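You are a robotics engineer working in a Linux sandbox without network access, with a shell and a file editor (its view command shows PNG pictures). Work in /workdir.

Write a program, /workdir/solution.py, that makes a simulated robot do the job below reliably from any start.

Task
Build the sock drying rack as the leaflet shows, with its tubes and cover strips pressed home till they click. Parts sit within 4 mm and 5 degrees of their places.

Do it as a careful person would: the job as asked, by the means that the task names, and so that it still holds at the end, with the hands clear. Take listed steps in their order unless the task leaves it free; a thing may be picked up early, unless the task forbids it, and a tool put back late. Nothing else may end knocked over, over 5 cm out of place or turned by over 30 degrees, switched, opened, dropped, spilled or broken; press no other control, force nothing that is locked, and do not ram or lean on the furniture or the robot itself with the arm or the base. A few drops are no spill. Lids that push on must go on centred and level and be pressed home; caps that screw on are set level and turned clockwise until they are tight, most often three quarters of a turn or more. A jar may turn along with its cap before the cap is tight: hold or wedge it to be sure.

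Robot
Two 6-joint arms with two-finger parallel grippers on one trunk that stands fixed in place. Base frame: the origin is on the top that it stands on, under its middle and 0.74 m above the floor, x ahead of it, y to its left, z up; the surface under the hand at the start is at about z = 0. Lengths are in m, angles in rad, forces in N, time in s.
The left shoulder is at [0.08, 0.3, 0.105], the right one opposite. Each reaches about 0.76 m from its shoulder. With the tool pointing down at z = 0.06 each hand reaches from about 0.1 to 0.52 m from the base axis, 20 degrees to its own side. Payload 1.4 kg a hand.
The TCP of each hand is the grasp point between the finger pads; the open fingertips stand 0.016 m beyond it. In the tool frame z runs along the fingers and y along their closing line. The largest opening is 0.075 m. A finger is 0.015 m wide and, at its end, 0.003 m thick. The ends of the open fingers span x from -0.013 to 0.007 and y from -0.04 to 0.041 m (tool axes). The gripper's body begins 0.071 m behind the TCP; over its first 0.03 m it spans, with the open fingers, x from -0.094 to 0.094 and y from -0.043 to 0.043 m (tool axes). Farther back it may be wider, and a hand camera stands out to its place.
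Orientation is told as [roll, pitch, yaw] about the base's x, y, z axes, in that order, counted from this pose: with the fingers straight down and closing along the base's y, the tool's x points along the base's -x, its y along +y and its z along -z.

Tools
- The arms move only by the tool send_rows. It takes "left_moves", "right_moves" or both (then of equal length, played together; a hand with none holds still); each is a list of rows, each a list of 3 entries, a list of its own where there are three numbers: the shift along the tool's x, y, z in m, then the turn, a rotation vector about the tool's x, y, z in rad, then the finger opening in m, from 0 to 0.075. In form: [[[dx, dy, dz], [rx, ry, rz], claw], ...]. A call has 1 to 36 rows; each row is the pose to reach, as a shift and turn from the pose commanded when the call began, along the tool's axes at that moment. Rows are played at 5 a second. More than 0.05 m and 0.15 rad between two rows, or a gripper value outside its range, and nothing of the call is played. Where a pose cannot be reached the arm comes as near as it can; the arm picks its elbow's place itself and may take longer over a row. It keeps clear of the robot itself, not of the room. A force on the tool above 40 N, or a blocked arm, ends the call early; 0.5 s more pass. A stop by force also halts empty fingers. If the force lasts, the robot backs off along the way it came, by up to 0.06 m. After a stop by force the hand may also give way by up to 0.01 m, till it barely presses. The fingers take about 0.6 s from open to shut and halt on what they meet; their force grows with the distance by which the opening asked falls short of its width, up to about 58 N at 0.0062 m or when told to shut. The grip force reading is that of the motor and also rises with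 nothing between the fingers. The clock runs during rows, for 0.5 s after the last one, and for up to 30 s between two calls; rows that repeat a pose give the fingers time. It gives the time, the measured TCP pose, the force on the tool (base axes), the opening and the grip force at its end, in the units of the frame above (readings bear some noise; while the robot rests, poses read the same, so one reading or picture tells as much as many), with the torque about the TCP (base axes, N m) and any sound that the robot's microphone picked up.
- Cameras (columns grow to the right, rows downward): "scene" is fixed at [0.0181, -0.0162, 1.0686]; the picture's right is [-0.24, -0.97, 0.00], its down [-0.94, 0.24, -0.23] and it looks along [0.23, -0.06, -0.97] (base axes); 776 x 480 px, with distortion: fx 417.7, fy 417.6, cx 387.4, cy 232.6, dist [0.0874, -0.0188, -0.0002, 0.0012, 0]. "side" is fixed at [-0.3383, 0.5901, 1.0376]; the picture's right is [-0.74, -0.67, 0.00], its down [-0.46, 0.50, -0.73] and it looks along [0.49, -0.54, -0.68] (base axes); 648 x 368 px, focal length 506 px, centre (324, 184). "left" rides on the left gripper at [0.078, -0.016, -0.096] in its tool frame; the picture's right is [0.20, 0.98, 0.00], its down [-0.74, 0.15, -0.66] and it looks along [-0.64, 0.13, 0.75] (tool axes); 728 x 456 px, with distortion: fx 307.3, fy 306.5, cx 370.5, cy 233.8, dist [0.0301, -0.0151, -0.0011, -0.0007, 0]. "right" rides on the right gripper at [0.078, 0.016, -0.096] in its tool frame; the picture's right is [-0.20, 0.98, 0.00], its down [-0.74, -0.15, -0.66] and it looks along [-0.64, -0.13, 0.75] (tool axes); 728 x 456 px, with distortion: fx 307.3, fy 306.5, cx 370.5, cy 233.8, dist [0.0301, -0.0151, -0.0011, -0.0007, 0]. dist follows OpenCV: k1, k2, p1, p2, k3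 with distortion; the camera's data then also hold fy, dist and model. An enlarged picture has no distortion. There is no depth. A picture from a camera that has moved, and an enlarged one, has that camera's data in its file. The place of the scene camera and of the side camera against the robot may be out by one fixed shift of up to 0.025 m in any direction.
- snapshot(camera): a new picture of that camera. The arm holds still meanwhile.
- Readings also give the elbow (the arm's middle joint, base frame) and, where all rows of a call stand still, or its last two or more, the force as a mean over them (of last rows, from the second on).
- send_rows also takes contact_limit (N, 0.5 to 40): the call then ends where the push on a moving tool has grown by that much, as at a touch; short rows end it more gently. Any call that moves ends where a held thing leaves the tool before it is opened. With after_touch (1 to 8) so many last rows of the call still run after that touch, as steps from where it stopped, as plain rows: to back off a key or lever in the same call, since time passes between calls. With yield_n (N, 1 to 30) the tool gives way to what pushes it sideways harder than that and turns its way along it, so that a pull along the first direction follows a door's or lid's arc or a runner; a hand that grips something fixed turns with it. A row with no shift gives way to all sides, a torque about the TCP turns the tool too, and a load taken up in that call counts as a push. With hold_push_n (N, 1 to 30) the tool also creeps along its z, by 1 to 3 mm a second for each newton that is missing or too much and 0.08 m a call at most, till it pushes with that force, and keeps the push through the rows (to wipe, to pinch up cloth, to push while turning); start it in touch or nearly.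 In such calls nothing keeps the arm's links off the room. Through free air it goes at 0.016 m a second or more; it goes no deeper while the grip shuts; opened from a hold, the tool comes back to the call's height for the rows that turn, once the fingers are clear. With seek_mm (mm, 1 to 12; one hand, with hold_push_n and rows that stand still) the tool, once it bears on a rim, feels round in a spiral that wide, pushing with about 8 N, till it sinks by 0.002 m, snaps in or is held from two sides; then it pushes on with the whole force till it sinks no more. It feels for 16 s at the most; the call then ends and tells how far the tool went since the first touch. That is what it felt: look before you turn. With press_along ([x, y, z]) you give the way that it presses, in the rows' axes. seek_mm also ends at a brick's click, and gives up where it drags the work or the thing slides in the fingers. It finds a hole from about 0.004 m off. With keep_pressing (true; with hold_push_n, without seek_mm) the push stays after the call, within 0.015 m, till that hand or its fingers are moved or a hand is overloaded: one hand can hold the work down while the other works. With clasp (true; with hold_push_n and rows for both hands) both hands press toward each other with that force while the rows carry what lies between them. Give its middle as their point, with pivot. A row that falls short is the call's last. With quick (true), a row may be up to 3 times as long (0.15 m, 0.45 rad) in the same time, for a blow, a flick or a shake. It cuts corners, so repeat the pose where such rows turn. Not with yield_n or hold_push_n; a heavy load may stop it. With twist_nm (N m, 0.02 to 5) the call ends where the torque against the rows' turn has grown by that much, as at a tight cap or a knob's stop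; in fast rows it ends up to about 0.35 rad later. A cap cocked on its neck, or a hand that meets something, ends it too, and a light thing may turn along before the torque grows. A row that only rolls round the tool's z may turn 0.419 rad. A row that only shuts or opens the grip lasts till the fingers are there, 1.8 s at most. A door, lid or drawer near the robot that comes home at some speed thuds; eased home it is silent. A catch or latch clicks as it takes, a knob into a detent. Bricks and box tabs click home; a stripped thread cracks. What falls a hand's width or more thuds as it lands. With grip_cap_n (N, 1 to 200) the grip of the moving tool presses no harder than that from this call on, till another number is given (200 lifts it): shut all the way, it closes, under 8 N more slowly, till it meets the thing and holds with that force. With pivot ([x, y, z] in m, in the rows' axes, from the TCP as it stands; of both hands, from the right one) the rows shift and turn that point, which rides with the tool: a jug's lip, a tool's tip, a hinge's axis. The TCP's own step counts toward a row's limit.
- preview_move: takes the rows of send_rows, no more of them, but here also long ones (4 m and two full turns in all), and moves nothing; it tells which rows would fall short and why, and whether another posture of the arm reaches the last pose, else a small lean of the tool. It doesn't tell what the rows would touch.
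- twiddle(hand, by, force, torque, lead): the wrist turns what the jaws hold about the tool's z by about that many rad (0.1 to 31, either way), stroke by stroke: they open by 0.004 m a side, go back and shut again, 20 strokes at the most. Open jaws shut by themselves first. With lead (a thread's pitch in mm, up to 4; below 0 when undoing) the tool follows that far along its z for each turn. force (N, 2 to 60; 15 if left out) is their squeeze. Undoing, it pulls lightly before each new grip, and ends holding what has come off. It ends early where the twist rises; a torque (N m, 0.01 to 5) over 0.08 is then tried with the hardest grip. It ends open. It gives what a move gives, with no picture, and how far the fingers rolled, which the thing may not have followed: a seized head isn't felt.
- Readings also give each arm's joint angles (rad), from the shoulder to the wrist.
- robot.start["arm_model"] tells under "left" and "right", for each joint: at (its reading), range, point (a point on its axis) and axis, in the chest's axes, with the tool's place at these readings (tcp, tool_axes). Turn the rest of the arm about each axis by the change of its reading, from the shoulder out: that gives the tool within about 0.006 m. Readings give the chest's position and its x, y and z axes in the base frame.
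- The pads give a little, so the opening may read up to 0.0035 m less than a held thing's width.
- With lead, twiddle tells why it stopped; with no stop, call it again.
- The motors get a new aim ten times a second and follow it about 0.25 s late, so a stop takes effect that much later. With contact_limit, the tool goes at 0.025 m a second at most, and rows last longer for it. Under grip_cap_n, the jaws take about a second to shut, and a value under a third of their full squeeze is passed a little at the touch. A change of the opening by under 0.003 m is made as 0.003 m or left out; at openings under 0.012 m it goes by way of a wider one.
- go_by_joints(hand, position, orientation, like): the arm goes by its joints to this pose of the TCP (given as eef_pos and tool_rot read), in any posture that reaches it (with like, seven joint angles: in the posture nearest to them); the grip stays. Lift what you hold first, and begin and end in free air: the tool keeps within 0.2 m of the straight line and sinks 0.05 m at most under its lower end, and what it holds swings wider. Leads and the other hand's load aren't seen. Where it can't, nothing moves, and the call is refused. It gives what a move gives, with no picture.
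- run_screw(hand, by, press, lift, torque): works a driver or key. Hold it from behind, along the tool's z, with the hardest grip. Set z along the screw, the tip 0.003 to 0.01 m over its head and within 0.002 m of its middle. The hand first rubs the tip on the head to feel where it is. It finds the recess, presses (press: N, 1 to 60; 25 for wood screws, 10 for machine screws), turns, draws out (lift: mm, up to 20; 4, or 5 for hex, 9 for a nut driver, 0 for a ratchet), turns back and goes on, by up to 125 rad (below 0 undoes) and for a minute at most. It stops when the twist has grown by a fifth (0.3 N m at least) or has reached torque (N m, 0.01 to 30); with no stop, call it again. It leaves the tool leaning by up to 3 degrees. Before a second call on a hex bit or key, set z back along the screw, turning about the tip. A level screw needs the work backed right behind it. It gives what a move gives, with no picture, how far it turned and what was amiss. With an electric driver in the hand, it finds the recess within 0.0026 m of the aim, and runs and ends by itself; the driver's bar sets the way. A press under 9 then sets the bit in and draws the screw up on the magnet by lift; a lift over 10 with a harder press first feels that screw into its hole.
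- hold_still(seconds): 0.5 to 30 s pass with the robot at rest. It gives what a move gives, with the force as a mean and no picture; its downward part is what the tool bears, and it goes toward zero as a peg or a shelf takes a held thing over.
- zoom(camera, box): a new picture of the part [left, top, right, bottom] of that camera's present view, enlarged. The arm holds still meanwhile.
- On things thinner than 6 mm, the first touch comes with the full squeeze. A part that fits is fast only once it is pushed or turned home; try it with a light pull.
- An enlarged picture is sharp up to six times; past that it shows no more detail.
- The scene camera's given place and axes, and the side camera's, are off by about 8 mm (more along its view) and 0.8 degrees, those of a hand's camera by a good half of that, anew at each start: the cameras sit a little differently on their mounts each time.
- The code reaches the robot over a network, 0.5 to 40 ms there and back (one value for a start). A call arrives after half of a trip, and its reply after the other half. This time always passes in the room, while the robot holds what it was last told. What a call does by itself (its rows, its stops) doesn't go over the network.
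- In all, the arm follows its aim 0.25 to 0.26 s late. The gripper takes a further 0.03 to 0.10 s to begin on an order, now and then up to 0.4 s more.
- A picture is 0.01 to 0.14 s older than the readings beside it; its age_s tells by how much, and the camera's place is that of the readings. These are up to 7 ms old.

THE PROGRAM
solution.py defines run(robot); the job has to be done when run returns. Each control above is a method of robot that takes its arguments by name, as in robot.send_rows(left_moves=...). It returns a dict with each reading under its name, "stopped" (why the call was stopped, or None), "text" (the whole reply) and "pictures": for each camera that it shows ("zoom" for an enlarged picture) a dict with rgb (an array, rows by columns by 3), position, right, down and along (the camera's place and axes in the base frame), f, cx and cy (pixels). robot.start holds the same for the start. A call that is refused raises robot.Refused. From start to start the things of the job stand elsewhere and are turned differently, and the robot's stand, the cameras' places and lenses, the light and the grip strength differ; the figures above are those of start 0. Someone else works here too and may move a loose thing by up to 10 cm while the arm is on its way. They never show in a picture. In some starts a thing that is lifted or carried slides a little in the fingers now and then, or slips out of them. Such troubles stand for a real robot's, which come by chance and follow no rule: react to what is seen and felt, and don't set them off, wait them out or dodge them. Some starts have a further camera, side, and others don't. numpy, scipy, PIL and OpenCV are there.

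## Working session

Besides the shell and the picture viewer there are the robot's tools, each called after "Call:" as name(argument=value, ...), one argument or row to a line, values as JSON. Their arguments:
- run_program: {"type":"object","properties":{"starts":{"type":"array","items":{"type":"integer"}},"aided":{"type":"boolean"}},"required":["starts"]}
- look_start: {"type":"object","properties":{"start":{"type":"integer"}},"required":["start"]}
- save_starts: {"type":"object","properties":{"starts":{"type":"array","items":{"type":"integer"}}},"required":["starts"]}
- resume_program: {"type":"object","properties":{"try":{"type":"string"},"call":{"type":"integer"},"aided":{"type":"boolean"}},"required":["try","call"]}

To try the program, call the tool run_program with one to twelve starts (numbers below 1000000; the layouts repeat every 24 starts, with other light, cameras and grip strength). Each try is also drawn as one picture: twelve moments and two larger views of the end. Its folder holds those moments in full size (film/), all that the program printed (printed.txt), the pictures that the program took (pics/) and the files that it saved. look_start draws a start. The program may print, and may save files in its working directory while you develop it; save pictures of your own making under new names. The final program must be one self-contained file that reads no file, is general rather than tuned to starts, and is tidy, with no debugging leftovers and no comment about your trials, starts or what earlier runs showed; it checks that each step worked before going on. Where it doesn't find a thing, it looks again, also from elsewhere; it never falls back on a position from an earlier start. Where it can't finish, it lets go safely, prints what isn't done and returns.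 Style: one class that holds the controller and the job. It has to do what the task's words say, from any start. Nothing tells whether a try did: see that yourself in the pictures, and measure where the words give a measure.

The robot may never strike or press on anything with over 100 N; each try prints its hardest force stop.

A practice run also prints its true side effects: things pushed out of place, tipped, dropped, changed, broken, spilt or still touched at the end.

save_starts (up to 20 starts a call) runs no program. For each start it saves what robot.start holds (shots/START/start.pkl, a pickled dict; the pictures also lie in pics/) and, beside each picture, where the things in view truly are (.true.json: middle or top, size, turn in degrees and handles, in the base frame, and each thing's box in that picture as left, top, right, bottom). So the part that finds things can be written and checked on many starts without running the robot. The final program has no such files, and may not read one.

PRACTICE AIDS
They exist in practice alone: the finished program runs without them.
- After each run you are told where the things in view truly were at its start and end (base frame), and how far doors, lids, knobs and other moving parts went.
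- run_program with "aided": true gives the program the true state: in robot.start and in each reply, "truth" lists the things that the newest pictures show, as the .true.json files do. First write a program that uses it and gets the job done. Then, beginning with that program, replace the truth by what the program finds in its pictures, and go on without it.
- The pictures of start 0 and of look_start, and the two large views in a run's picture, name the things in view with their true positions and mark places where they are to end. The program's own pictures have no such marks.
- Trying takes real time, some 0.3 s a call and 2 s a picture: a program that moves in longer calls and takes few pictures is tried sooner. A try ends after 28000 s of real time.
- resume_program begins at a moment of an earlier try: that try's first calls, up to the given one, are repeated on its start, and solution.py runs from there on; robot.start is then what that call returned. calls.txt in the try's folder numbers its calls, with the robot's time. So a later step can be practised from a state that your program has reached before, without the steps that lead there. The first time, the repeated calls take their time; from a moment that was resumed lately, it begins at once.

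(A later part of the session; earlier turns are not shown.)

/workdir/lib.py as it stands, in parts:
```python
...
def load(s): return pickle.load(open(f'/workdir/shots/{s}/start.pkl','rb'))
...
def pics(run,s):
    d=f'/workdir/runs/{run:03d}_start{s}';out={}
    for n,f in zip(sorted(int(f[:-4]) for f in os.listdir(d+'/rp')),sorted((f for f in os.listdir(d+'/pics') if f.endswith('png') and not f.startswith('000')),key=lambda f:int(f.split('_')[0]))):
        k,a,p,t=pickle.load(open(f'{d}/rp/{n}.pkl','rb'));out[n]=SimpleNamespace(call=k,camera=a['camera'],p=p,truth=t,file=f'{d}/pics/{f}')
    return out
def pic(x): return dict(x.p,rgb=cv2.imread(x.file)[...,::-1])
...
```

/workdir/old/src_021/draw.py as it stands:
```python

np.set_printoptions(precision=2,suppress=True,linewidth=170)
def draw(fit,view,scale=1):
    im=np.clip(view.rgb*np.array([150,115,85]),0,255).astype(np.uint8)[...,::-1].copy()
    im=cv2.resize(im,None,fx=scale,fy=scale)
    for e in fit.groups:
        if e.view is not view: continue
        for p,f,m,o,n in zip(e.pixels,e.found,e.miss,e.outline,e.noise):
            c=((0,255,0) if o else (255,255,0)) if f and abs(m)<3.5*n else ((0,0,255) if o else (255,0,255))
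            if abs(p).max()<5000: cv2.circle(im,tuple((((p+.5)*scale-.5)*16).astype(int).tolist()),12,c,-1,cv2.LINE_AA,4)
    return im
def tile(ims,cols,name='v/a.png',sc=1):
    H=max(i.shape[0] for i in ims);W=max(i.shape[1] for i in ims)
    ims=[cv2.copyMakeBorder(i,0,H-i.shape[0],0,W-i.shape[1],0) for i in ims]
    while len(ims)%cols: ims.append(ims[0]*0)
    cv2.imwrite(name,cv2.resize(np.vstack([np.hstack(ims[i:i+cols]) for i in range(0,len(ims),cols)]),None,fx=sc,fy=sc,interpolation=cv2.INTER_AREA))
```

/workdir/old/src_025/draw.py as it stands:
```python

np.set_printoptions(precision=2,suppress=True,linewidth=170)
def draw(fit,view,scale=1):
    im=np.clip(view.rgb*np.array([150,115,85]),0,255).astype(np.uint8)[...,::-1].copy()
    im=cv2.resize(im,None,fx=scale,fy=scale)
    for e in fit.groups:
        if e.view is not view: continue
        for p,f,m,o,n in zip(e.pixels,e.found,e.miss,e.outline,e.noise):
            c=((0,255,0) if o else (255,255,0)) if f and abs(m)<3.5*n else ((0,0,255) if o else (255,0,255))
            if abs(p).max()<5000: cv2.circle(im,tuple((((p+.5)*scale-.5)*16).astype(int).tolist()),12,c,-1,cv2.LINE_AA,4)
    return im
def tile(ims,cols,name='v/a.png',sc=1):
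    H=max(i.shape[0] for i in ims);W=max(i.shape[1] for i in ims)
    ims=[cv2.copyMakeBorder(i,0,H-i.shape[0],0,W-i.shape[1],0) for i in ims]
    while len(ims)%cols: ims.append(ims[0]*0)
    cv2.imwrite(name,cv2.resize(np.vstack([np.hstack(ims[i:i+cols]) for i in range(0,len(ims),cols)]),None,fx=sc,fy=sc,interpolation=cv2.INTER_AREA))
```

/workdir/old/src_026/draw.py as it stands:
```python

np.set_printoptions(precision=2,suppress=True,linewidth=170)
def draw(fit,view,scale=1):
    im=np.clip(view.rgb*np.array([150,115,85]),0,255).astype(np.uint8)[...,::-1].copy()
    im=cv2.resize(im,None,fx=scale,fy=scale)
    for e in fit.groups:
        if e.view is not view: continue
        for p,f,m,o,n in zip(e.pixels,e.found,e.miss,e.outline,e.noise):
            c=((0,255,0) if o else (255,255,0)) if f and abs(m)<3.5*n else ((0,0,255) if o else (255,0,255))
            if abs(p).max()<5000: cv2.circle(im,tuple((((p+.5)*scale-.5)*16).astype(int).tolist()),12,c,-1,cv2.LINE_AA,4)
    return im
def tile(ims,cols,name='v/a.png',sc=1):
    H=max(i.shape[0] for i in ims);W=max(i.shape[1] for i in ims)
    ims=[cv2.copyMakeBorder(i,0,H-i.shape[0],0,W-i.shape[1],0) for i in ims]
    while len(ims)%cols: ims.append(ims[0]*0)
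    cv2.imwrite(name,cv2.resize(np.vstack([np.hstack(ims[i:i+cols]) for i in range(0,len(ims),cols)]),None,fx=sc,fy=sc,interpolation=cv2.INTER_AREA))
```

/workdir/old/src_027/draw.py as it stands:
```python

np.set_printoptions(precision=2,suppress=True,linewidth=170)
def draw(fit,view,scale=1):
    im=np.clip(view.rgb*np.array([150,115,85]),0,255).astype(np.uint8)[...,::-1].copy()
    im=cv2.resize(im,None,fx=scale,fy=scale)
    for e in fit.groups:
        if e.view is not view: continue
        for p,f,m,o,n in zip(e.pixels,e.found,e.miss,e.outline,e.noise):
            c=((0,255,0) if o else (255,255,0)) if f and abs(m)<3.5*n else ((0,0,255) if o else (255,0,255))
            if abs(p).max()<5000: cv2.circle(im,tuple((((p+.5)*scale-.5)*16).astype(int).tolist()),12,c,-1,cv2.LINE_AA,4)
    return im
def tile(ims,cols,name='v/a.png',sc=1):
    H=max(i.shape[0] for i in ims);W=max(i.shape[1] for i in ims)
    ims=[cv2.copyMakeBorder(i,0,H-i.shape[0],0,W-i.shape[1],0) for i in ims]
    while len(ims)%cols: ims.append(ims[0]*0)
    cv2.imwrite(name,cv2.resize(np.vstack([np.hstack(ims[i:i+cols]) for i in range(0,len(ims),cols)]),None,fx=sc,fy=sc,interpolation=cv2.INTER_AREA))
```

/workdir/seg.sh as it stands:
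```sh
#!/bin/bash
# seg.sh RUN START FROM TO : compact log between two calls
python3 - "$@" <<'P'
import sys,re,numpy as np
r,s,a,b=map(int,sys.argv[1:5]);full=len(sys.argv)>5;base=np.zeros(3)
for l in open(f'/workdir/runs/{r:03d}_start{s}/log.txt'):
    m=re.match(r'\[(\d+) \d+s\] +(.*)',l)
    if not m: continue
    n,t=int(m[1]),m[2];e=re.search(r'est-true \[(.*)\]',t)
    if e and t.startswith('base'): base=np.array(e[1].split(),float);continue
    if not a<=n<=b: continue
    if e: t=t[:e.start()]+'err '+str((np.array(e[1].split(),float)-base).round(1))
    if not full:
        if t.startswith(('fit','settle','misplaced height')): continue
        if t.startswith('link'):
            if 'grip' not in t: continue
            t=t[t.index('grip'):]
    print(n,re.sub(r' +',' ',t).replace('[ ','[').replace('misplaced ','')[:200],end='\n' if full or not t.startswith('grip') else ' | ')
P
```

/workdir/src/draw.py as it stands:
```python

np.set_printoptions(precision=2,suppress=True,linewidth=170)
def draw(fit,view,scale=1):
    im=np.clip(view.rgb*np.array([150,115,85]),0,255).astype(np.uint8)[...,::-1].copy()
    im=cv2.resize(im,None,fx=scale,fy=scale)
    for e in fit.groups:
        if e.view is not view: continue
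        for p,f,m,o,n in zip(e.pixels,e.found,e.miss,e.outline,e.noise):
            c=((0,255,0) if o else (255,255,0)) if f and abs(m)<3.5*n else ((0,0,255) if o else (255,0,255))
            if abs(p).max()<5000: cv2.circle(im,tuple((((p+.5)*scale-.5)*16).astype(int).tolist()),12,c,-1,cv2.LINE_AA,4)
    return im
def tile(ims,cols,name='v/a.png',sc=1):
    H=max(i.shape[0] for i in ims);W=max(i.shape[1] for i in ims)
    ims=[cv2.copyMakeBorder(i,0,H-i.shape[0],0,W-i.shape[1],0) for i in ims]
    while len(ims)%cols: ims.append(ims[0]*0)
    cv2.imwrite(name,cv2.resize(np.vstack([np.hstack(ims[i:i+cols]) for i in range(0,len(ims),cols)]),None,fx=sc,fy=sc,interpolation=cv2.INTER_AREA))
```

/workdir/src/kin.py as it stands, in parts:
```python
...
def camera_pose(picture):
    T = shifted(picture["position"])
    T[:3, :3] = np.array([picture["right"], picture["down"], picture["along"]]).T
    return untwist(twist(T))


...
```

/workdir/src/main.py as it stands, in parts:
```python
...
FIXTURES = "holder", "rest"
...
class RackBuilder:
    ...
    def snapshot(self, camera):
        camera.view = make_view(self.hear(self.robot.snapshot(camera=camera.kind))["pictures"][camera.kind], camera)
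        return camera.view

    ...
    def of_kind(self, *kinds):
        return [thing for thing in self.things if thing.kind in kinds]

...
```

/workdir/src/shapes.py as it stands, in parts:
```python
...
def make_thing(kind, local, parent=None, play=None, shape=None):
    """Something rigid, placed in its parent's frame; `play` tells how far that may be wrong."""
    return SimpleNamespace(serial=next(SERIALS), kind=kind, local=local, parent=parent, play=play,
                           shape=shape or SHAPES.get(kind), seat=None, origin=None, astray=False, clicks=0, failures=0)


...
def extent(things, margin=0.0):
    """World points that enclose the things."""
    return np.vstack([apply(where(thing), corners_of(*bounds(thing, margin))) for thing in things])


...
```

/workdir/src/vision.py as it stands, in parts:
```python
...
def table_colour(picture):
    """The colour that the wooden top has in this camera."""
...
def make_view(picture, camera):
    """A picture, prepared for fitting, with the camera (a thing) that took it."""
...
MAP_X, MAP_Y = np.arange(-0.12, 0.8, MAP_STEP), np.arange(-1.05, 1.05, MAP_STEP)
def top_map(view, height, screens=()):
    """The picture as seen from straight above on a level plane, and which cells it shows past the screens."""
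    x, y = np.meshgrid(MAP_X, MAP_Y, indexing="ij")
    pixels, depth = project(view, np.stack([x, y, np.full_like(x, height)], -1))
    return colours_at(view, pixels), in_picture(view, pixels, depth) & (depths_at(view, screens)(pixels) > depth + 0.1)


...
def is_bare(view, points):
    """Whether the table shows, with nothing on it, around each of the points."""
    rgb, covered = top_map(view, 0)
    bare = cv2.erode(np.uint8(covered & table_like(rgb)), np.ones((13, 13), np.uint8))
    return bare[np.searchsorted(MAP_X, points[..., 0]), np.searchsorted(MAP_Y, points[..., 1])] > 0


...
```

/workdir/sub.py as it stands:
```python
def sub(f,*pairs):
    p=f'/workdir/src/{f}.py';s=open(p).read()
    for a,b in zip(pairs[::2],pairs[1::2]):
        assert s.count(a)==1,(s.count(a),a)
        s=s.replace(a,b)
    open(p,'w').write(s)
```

```bash
cd /workdir; ls runs/027_start404 runs/027_start404/film | head -40; cat lib.py | head -80
```

```text
runs/027_start404:
calls.txt
film
film.png
fits
joints.txt
lk
log.txt
pics
printed.txt
rp
solution.py
st

runs/027_start404/film:
00_0s.png
01_174s.png
02_398s.png
03_831s.png
04_1308s.png
05_1558s.png
06_1653s.png
07_1835s.png
08_1938s.png
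09_2050s.png
10_2126s.png
11_2221s.png
import os;os.environ['OPENBLAS_NUM_THREADS']='1'
import pickle,sys,time,json,os
PARTS=[f for f in ('kin','shapes','vision','plan','main') if os.path.exists(f'/workdir/src/{f}.py')]
for _f in PARTS: exec(compile(open(f'/workdir/src/{_f}.py').read(),f'/workdir/src/{_f}.py','exec'))
exec(open('/workdir/src/draw.py').read())
def load(s): return pickle.load(open(f'/workdir/shots/{s}/start.pkl','rb'))
def state(run,s,call=None):
    d=f'/workdir/runs/{run:03d}_start{s}/st';calls=sorted(int(f[:-4]) for f in os.listdir(d))
    c=max(k for k in calls if call is None or k<=call);b=RackBuilder.__new__(RackBuilder);vars(b).update(pickle.load(open(f'{d}/{c}.pkl','rb')));b.call=c;return b
SERIALS=itertools.count(5000)
def lk(run,s,call):
    d=f'/workdir/runs/{run:03d}_start{s}';b=RackBuilder.__new__(RackBuilder);vars(b).update(pickle.load(open(f'{d}/lk/{call}.pkl','rb')))
    pic=dict(zip(sorted(int(f[:-4]) for f in os.listdir(d+'/rp')),sorted((f for f in os.listdir(d+'/pics') if f.endswith('png') and not f.startswith('000')),key=lambda f:int(f.split('_')[0]))))
    class R:
        n=call;Refused=KeyError;truth=[]
        def shot(r,name):
            r.n+=1;_,k,p,t=pickle.load(open(f'{d}/rp/{r.n}.pkl','rb'));r.truth=r.truth+(t or [])
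            return dict(text='',pictures={name:dict(p,rgb=cv2.imread(f'{d}/pics/{pic[r.n]}')[...,::-1])})
        def snapshot(r,camera): return r.shot(camera)
        def zoom(r,camera,box): return r.shot('zoom')
    for t in b.kit: t.shape=SHAPES[t.kind]
    b.robot=R();return b
def looks(run,s): return sorted(int(f[:-4]) for f in os.listdir(f'/workdir/runs/{run:03d}_start{s}/lk'))
def pics(run,s):
    d=f'/workdir/runs/{run:03d}_start{s}';out={}
    for n,f in zip(sorted(int(f[:-4]) for f in os.listdir(d+'/rp')),sorted((f for f in os.listdir(d+'/pics') if f.endswith('png') and not f.startswith('000')),key=lambda f:int(f.split('_')[0]))):
        k,a,p,t=pickle.load(open(f'{d}/rp/{n}.pkl','rb'));out[n]=SimpleNamespace(call=k,camera=a['camera'],p=p,truth=t,file=f'{d}/pics/{f}')
    return out
def pic(x): return dict(x.p,rgb=cv2.imread(x.file)[...,::-1])
def around(run,s,call):
    P=pics(run,s);S=[n for n,x in P.items() if x.call=='snapshot' and x.camera=='scene'];return P[max(n for n in S if n<call)],P[min(n for n in S if n>call)]
```

View /workdir/v/lay.png

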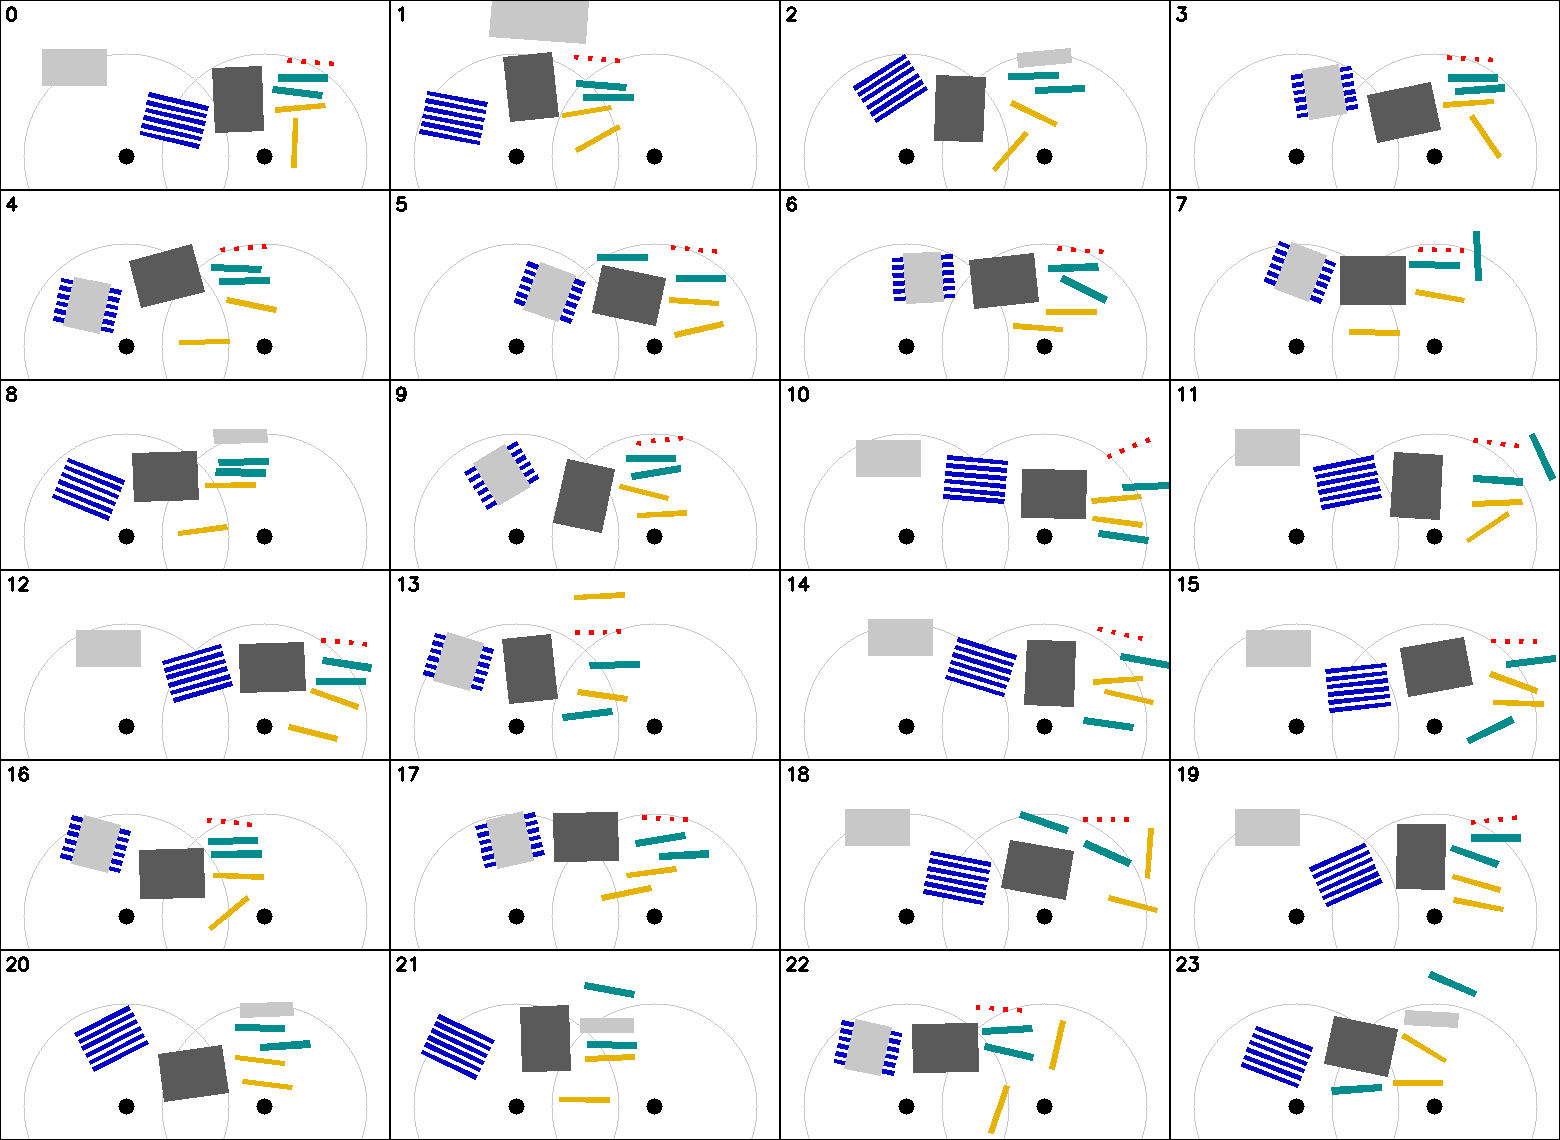

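```bash
cd /workdir; cat > t39.py <<'E'
from lib import *
ims=[]
def one(p,name):
    cam=make_thing('scene',camera_pose(p));cam.table=table_colour(p);v=make_view(p,cam)
    rgb,cov=top_map(v,0);im=np.clip(rgb*(cam.table+8)-8,0,255)*cov[...,None]
    x,y=np.meshgrid(MAP_X[:-1],MAP_Y[:-1],indexing='ij')
    b=is_bare(v,np.stack([x,y],-1));im=np.ascontiguousarray(np.uint8(im[:-1,:-1]))
    c,_=cv2.findContours(np.uint8(b),cv2.RETR_LIST,cv2.CHAIN_APPROX_NONE);cv2.drawContours(im,c,-1,(255,0,255),1)
    im=np.ascontiguousarray(im[::-1,::-1]);cv2.putText(im,name,(5,20),0,.7,(255,255,255),2);return im
P=pics(27,404);S=[x for n,x in P.items() if x.call=='snapshot' and x.camera=='scene']
ims=[one(pic(S[0]),'404')]
for s in sys.argv[1:]: ims.append(one(load(int(s))['pictures']['scene'],s))
h=[np.hstack(ims[i:i+2]) for i in range(0,len(ims),2)]
cv2.imwrite('v/a.png',np.vstack(h)[...,::-1])
E
python3 t39.py 1000 1001 1002 1003 1004 1005 1006
```

```text
(no output)
```

View /workdir/v/a.png

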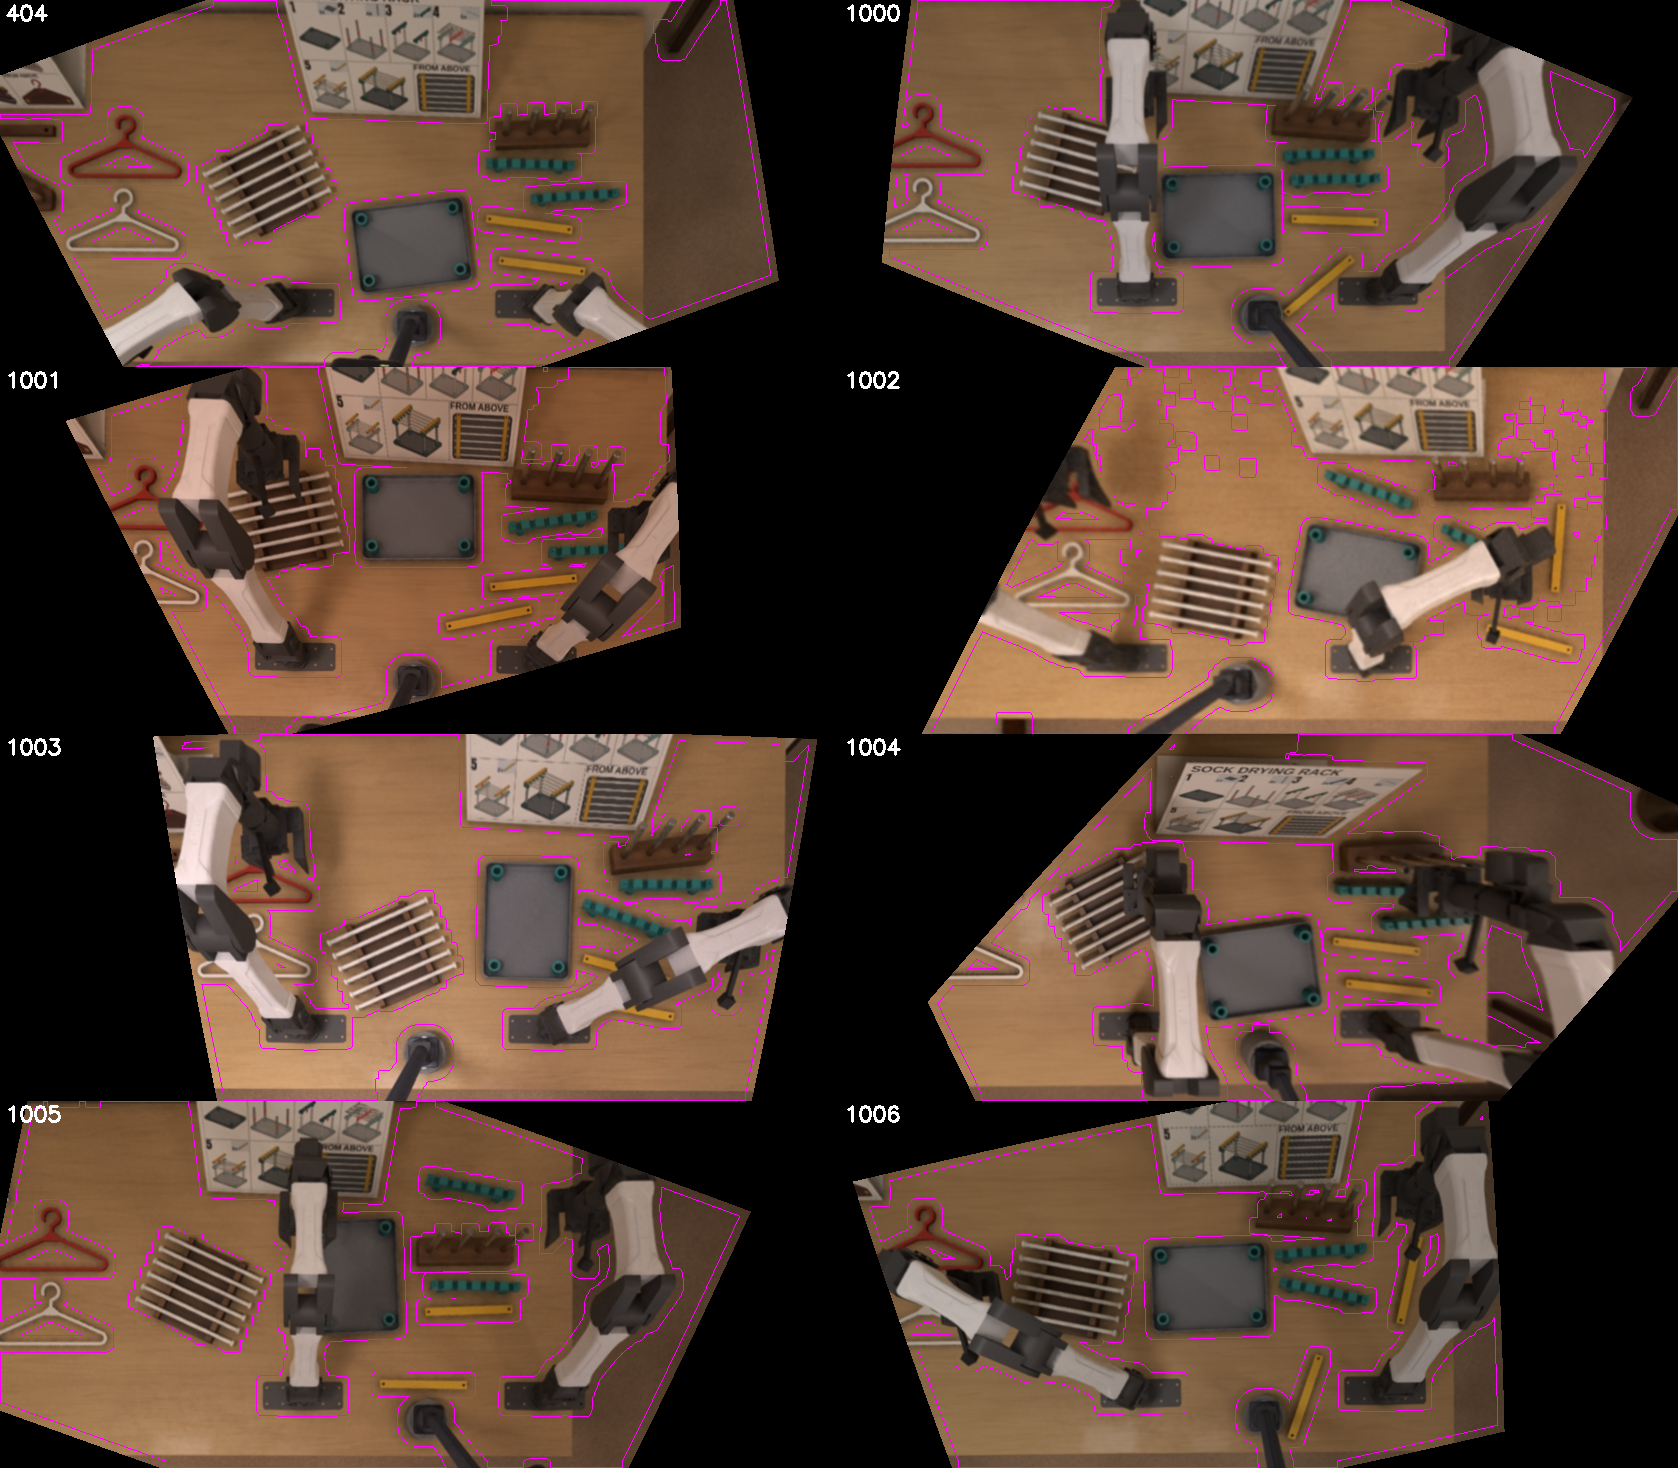

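```bash
cd /workdir; sed -n 150,284p src/shapes.py
```

```text
def leaflet_shape():
    """The leaflet leans back from its lower edge, which lies along x; its back is toward +y."""
    return make_shape(sum((bulk((-0.22, 0.5 * z, 0), (0.22, 0.2, z + 0.045)) for z in np.arange(0, 0.26, 0.045)), []))


def body_shape():
    """The arms' feet and the camera's pole."""
    pieces = bulk((-0.012, 0, 0), (-0.012, 0, 1.5), 0.035) + bulk((-0.012, 0, 0), (-0.012, 0, 0.02), 0.055)
    pieces += hull(corners_of((-0.03, -0.02, 0), (0.01, 0.02, 0.8)))
    for x, y, z in ARM_FOOT.values():
        pieces += bulk((x, y, 0), (x + 0.005, y, z), 0.05) + bulk((x - 0.038, y - 0.1, 0), (x + 0.038, y + 0.1, 0.02))
    return make_shape(pieces)


def guard_shape():
    """What the robot's own check keeps the hands away from."""
    pieces = bulk((-0.014, 0, 0), (-0.014, 0, 1.5), 0.006) + bulk((-0.033, 0, 0), (-0.033, 0, 0.032), 0.06)
    for _, y, _ in ARM_FOOT.values():
        pieces += bulk((0.036, y, 0.104), (0.036, y, 0.144), 0.044) + bulk((0.053, y, 0), (0.053, y, 0.075), 0.032)
        pieces += bulk((-0.006, y - 0.082, 0), (0.07, y + 0.082, 0.046), 0.015)
    return make_shape(pieces)


def room_shape():
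    """The table and the wall behind it."""
    return make_shape(bulk((-2, -2, -1), (2, 2, -0.002)) + bulk((0.76, -2, 0), (1, 2, 2)))


def finger_shape(side):
    """A finger, in the tool's frame when the hand is shut."""
    outline = np.array([(-43.3, 0.9, -31.7), (-15.5, -0.9, -0.9), (-3.4, -0.9, 12.7), (6.5, -0.8, 13),
                        (7.5, 1.6, 12.9), (7.7, 6.3, -14.1), (8, 20.9, -50)])
    waist = [(8, 0.3, -14), (-27.3, -0.1, -14), (-26, 5, -14), outline[5]]
    root = [(9, 3, -60), (8, 21, -60), (-66, 2.5, -57), (-66, 20, -57), outline[0], outline[6]]
    heel = [(x, y, z) for y in (4, 22) for x, z in ((-48, -36), (-96, -52), (-96, -60), (-48, -60))]
    scale = np.array([1, side, 1]) * 1e-3
    pieces = sum((hull(np.array(part) * scale, DARK) for part in ([*outline[1:5], *waist], waist + root, heel)), [])
    return make_shape(sum((line(a * scale, b * scale, DARK, 0.0025) for a, b in zip(outline, outline[1:])), pieces))


def link_shapes(eye):
    """What hides the view on each link of an arm, and on its tool with the camera at `eye`."""
    extents = {0: [((-0.04, -0.04, -0.105), (0.05, 0.04, 0.04))],
               1: [((-0.035, -0.04, 0), (0.035, 0.04, 0.3))],
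               2: [((-0.095, -0.05, -0.04), (0.035, 0.05, 0.08)), ((-0.09, -0.036, 0.08), (-0.03, 0.036, 0.28))],
               3: [((-0.08, -0.036, -0.03), (0.035, 0.036, 0.11))],
               6: [((-0.096, -0.048, -0.088), (0.008, 0.048, -0.06)), ((-0.092, -0.032, -0.2), (-0.012, 0.032, -0.088)),
                   ((-0.02, eye[1] - 0.008, -0.125), (0.07, eye[1] + 0.008, -0.108)),
                   (eye + (-0.01, -0.016, -0.03), eye + (0.028, 0.016, 0.008))]}
    return {link: make_shape(sum((hull(corners_of(*ends)) for ends in boxes), [])) for link, boxes in extents.items()}


SHAPES = {"base": base_shape(), "tube": tube_shape(), "rail": rail_shape(), "rod": rod_shape(),
          "strip": strip_shape(), "holder": holder_shape(), "rest": rest_shape(), "leaflet": leaflet_shape(),
          "body": body_shape(), "guard": guard_shape(), "room": room_shape()}
SERIALS = itertools.count()


def make_thing(kind, local, parent=None, play=None, shape=None):
    """Something rigid, placed in its parent's frame; `play` tells how far that may be wrong."""
    return SimpleNamespace(serial=next(SERIALS), kind=kind, local=local, parent=parent, play=play,
                           shape=shape or SHAPES.get(kind), seat=None, origin=None, astray=False, clicks=0, failures=0)


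def where(thing):
    return thing.local if thing.parent is None else where(thing.parent) @ thing.local


def put(thing, world_pose, parent, play):
    thing.local = world_pose.copy() if parent is None else inv(where(parent)) @ world_pose
    thing.parent, thing.play = parent, play


def lineage(thing):
    return [thing] + (lineage(thing.parent) if thing.parent else [])


def bounds(thing, margin=0.0):
    rows = thing.shape.bulk
    reach = rows[:, 3:6] + rows[:, 6:] + margin
    return (rows[:, :3] - reach).min(0), (rows[:, :3] + reach).max(0)


def extent(things, margin=0.0):
    """World points that enclose the things."""
    return np.vstack([apply(where(thing), corners_of(*bounds(thing, margin))) for thing in things])


def covers(thing, point):
    """Whether a point lies within a thing's outline, seen along the thing's z."""
    return np.all(np.abs(apply(inv(where(thing)), point))[:2] < bounds(thing, 0.004)[1][:2])


def make_kit():
    """All the things of the job, not yet placed."""
    base, rest, holder = (make_thing(kind, np.eye(4)) for kind in ("base", "rest", "holder"))
    return ([base] + [make_thing(kind, np.eye(4)) for kind in ("rail", "rail", "strip", "strip")] + [rest, holder]
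            + [make_thing("rod", shifted((0, y, 0.023)), rest) for y in NOTCHES]
            + [make_thing("tube", shifted((x, 0, 0.005)), holder) for x in HOLDER_SLOTS])


def make_seats(base):
    """The places of all parts on the base, in the leaflet's order."""
    across = turned(2, np.pi / 2)
    poses = {"tube": [shifted((x, y, TRAY_FLOOR)) for x, y in SOCKETS],
             "rail": [shifted((x, 0, RAIL_LEVEL)) @ across for x in (-SOCKET_X, SOCKET_X)],
             "rod": [shifted((0, y, RAIL_LEVEL + RAIL_NOTCH + ROD_R)) for y in NOTCHES],
             "strip": [shifted((x, 0, RAIL_LEVEL + RAIL_TOP)) @ across for x in (-SOCKET_X, SOCKET_X)]}
    return {kind: [make_thing("seat", pose, base) for pose in poses[kind]] for kind in poses}


def make_arm(hand, start):
    """What is known of an arm: its posture, its calibration and the things that ride on it."""
    eye = inv(read_pose(start, hand)) @ camera_pose(start["pictures"][hand])
    links = {i: make_thing("link", np.eye(4), shape=shape) for i, shape in link_shapes(eye[:3, 3]).items()}
    tool = links[6]
    arm = SimpleNamespace(hand=hand, links=links, tool=tool, camera=make_thing(hand, eye, tool, spread(3, 0.4)),
                          fingers=[make_thing("finger", np.eye(4), tool, shape=finger_shape(side)) for side in (-1, 1)],
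                          grip=make_thing("grip", np.eye(4), tool, spread((2, 0.4, 2), (0.8, 2, 0.8))),
                          errors=ERROR_MEAN, bias=np.eye(4), sightings=[], load=None, held_at=None, lifted=None,
                          failures=0, opening=0.075, sag=0, in_step=True, watching=False)
    read_arm(arm, start)
    arm.command = arm.q
    return arm


def read_arm(arm, reply):
    arm.q = joint_angles(inv(shifted(ARM_FOOT[arm.hand])) @ read_pose(reply, arm.hand))
    arm.gap, arm.readings = reply[arm.hand + "_finger_gap"], list(reply[arm.hand + "_joint angles"])
    frames = true_frames(arm.hand, arm.errors, arm.q)
    for i, link in arm.links.items():
        link.local = frames[i]
    arm.tool.local = frames[6] @ arm.bias
    for side, finger in zip((-1, 1), arm.fingers):
        finger.local = shifted(side * arm.gap / 2 * EY)
```

```bash
cd /workdir; ./seg.sh 27 401 395 480 | grep -v "fit \|hits\|ALIGN" | cut -c1-160 | head -90; cat exp/drop.py
```

```text
395 base [0.2 -0.1 0. 0.1 -0.3 -0.6] rod [-0.1 0. 0. 0. 0. 2.1] rod [-0.3 0.7 -0. 0. -0.2 8.9]
395 inspect rod [-0.9 -2.6 3.2 0.8 -2.5 3.2]
395 rod true [320. -5. 183.] tilt 56 err [0.2 -0.8 0.7]
395 ==== PICK right rod [379.6 -0.5 186. ] grasp [30. 0. 6.] 15.0
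395 turn [-36. 0. 180.] q [97. 30. 136. 86. 34. -77.] guard [203.5]
400 rod true [388. -7. 183.] tilt 49 err [-0.4 0.2 2.9]
400 pick rod [-1.2 0.1 -0.1 0.4 0.1 -0.1]
402 glide [0.3 -0.4 1.8 4.6 -3. 1.1] F [-0.4, 0.2, 2.3] gap 0.0281 trail [-0.5 0.4 -2. ] [0. -1.2 -1.3]
404 glide [0.4 -0.2 1.5 10.9 -6.1 -0.5] F [-3.8, -6.0, -4.1] gap 0.0085
404 ==== PLACE rod [0. 51. 182.8] [447.5 3.9 182.8]
404 turn [-48. 0. 180.] q [90. 35. 144. 54. 42. -94.] guard [240.5]
407 watcher True [97.2 170.3 149.6] [-1.6 -0.6 2.4 0.5 -1. -0.1]
410 grip [-0.9 -0.6 -4.2 -4.9 -0.2 3.2] | 410 rod true [449. 0. 236.] tilt 61 err [0.4 0.3 0.3]
414 grip [-1.3 -0.4 -4.8 -3.6 -9.5 -3.9] | 414 rod true [455. -7. 195.] tilt 60 err [0.4 0.9 -0.4]
414 line_up rod [-0.5 -3.4 12.7 -0.8 -3.4 10.9]
418 grip [-1.2 -0.5 -3.9 -4.4 -0.9 1.7] | 418 rod true [455. -4. 205.] tilt 61 err [0.7 0.7 -0.1]
418 line_up rod [-0.5 -0.6 23. -0.2 -0.6 21.2]
419 glide [0.8 1. -0.1 -2. 1.8 2. ] F [3.0, 3.7, 2.1] gap 0.0085
420 glide [0.9 1.4 0.7 0.6 -1.7 1.3] F [2.9, 4.0, 2.6] gap 0.0085
421 press 6 [-0.2 3.1 -1.7 -1. 1.1 6.9] F [-0.18, -0.05, 5.04]
424 grip [-1.2 -1.1 -1.8 -9.7 19.1 14.3] | 424 rod true [457. -1. 183.] tilt 61 err [-1.5 0.5 3. ]
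424 insert rod [-1. 2.3 5.8 0. 2.2 0.7]
424 !! MISS
424 draw_out rod [-1. 2.3 5.8 0. 2.2 0.7]
425 glide [1.4 -0.3 4.2 10.3 -11.3 -4.5] F [-3.3, -5.4, -3.2] gap 0.0085
428 grip [-1.1 -0.2 -2.4 -2.1 -10.3 7. ] | 428 rod true [457. 0. 207.] tilt 62 err [-0.5 0.1 1.3]
431 grip [-1. -0.2 -2.5 -2.1 -10. 5.8] | 431 rod true [457. 0. 207.] tilt 62 err [-0.4 0.2 1.1]
435 grip [-1.1 -0.5 -4.7 -4.1 -9.3 -2.2] | 435 rod true [456. -2. 202.] tilt 61 err [1.2 0.2 -1.3]
435 line_up rod [0.6 0.9 17. 1.9 0.9 18.8]
439 rod true [456. -2. 206.] tilt 61 err [0.2 0.1 0.1]
439 line_up rod [0.1 0.9 23.8 0.4 0.9 22.7]
440 glide [1.7 1.3 -1.4 -0.3 -2.2 -2.1] F [3.0, 5.3, 3.1] gap 0.0085
441 glide [1.5 1.6 0.3 0.7 -2.1 -1.1] F [2.8, 5.2, 3.5] gap 0.0085
442 press 6 [0.4 2.3 -2.1 -2.1 2.4 3.8] F [0.38, 0.06, 5.34]
445 grip [-1.4 -0.7 -0.4 -6.2 1.8 19.7] | 445 rod true [457. -1. 183.] tilt 61 err [-2.6 -0.2 3.5]
445 insert rod [-0.4 1.6 5.5 -2.7 1.5 1.8]
445 !! MISS
445 draw_out rod [-0.4 1.6 5.5 -2.7 1.5 1.8]
446 glide [0.9 -1.2 3.6 5.8 -9.1 -3.9] F [-4.2, -5.6, -4.2] gap 0.0085
449 grip [-0.9 -0.5 -4.2 -4.6 -0.7 3.8] | 449 rod true [456. -2. 207.] tilt 61 err [0.8 0.8 -0.3]
452 rod true [456. -2. 206.] tilt 61 err [0.8 0.4 0.2]
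456 grip [-0.3 -0.1 1.8 -0.6 -34.4 -7.1] | 456 rod true [455. -2. 201.] tilt 61 err [1.6 0.2 -0.9]
456 line_up rod [1.3 1. 15.8 0. 0.9 18.8]
460 grip [-0.2 -0.4 2.5 -3.9 -19.3 -0.3] | 460 rod true [455. -5. 204.] tilt 61 err [0.8 0.3 0.3]
460 line_up rod [-1.1 -2. 23.3 0.9 -2. 19.8]
464 grip [-0.5 -0.1 1.7 -0.9 -33.4 -6.4] | 464 rod true [455. -3. 201.] tilt 60 err [1.5 0.2 -1.4]
464 line_up rod [1.2 0. 15.7 -0. -0. 17.9]
465 glide [0.2 0.4 0.4 1.3 0.2 -0.3] F [2.2, 2.6, 2.8] gap 0.0085
466 glide [0.4 0.2 1.9 1.4 0.2 -0.3] F [2.2, 3.6, 2.8] gap 0.0085
467 press 6 [-1.1 0.6 -2.2 -0.7 12. 2.8] F [1.66, 1.03, 4.92]
470 grip [-0.2 -0.4 2.5 -3.3 13. 10.9] | 470 rod true [456. -5. 183.] tilt 60 err [-0.2 0.5 1.7]
470 insert rod [-3.2 -1.6 6.9 2.7 -1.8 -3. ]
470 !! MISS
470 draw_out rod [-3.2 -1.6 6.9 2.7 -1.8 -3. ]
471 glide [0.1 -2. 4. 3.3 -6.7 -4.2] F [-4.2, -5.2, -3.7] gap 0.0085
474 grip [-0.2 -0.2 2.4 -1.5 -27.7 -0.4] | 474 rod true [455. -6. 208.] tilt 60 err [0.5 0.5 -0.6]
474 !! TROUBLE RuntimeError: the rod does not go in IN ['assemble', 'advance', 'place']
477 glide [-0.5 -1.3 6. 10.3 -9. -0.9] F [-4.4, -6.0, -3.5] gap 0.0085
# dev only: lets go of parts on purpose, to practise the recovery
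_S=int(re.search(r'start(\d+)',os.getcwd())[1]);_R=np.random.default_rng(_S)
PLAN={'tube':[[2,4],[],[3],[]][_S%4],'rail':[[],[1],[],[2]][_S%4],'rod':[[3],[2,5],[1,4],[2,6]][_S%4],'strip':[[1],[2],[1,2],[1]][_S%4]}
DEV.seen={};DEV.due=None
def _note(s,r,a,p,g):
    L=DEV.seen.setdefault(p.kind,[])
    if p.serial not in L:
        L.append(p.serial)
        if len(L) in PLAN[p.kind]: DEV.due=_R.choice(['glide','travel','travel','shake'])
wrap('take_hold',_note)
_play=RackBuilder.play
def _dropping(s,a,ps,opening=None):
    if a.load and DEV.due==sys._getframe(1).f_code.co_name:
        DEV.due=None;ps=list(ps)[:max(1,int(len(ps)*_R.uniform(.3,.9)))];_play(s,a,ps);say('!! DROP',a.load.kind,mid(a.load)*1000)
        _play(s,a,[ps[-1]]*3,HANDLING[a.load.kind].widths[0]+.012);return _play(s,a,[ps[-1]]*3,0)
    return _play(s,a,ps,opening)
RackBuilder.play=_dropping
```

```bash
cd /workdir; PYTHONPATH=. python3 - <<'E'
from sub import sub
sub('main','arm.command, arm.sag = q + sag - arm.sag, sag','arm.command, arm.sag = arm.command + sag - arm.sag, sag',
'''        part = arm.load
        arm.failures += 1
''','''        part, arm.in_step = arm.load, False
        arm.failures += 1
''',
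'''        poses = poses[free & is_bare(self.scene.view, beads).all(1)]
''','''        on_top = np.all((beads[..., :2] > self.table[0]) & (beads[..., :2] < self.table[1]), axis=(1, 2))
        poses = poses[free & on_top & is_bare(self.scene.view, beads).all(1)]
''',
'''        self.outset = self.snapshot(self.scene)
''','''        corners = extent([self.body] + self.of_kind("base", "rail", "strip", *FIXTURES))[:, :2]
        self.outset, self.table = self.snapshot(self.scene), (corners.min(0), corners.max(0))
''',
'''        self.outset = None  # the view from above before the work begins
''','''        self.outset = None  # the view from above before the work begins
        self.table = None  # two corners of the area that things were seen to stand on
''')
E
grep -n "^\[\(394\|395\|400\|424\|470\) .* fit" runs/027_start401/log.txt | cut -c1-260; cat show.py
```

```text
506:[394 817s]   fit 87 scene: base 0.90/165 holder 0.81/111 rail 0.94/346 rod 0.97/610 strip 1.00/488 tube 0.77/94
508:[395 817s]   fit 88 scene: base 0.96/165 rail 0.94/324 rod 0.99/187 tube 0.74/107
515:[400 834s]   fit 89 right: base 0.97/73 rail 0.96/114 rod 0.85/220 tube 0.90/80 | scene: base 1.00/60 rail 0.90/178 rod 0.86/63 tube 0.71/55
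544:[424 870s]   fit 93 right: base 0.94/47 rail 0.67/49 rod 0.89/364 tube 0.96/115 | scene: base 0.95/48 holder 0.46/40 rail 0.93/209 rod 0.92/306 tube 0.54/26 | left: base 1.00/58 holder 0.93/96 rail 0.96/247 rod 0.49/125 tube 0.97/226
626:[470 914s]   fit 106 right: base 1.00/59 rail 0.75/36 rod 0.91/348 tube 0.93/123 | scene: base 0.97/49 holder 0.41/40 rail 0.91/205 rod 0.90/299 tube 0.62/26 | left: base 1.00/49 holder 0.92/96 rail 0.91/246 rod 0.54/113 tube 0.98/218
# show.py COLS SCALE run_start:fit ...
import sys,cv2,glob,numpy as np
exec(open('/workdir/src/draw.py').read())
ims=[]
for a in sys.argv[3:]:
    r,s,n=a.split(':')
    for k in n.split(','): ims.append(cv2.imread(f'/workdir/runs/{int(r):03d}_start{s}/fits/{int(k):03d}.jpg'))
tile(ims,int(sys.argv[1]),sc=float(sys.argv[2]))
```

```bash
cd /workdir; python3 show.py 1 1.2 27:401:93
```

```text
(no output)
```

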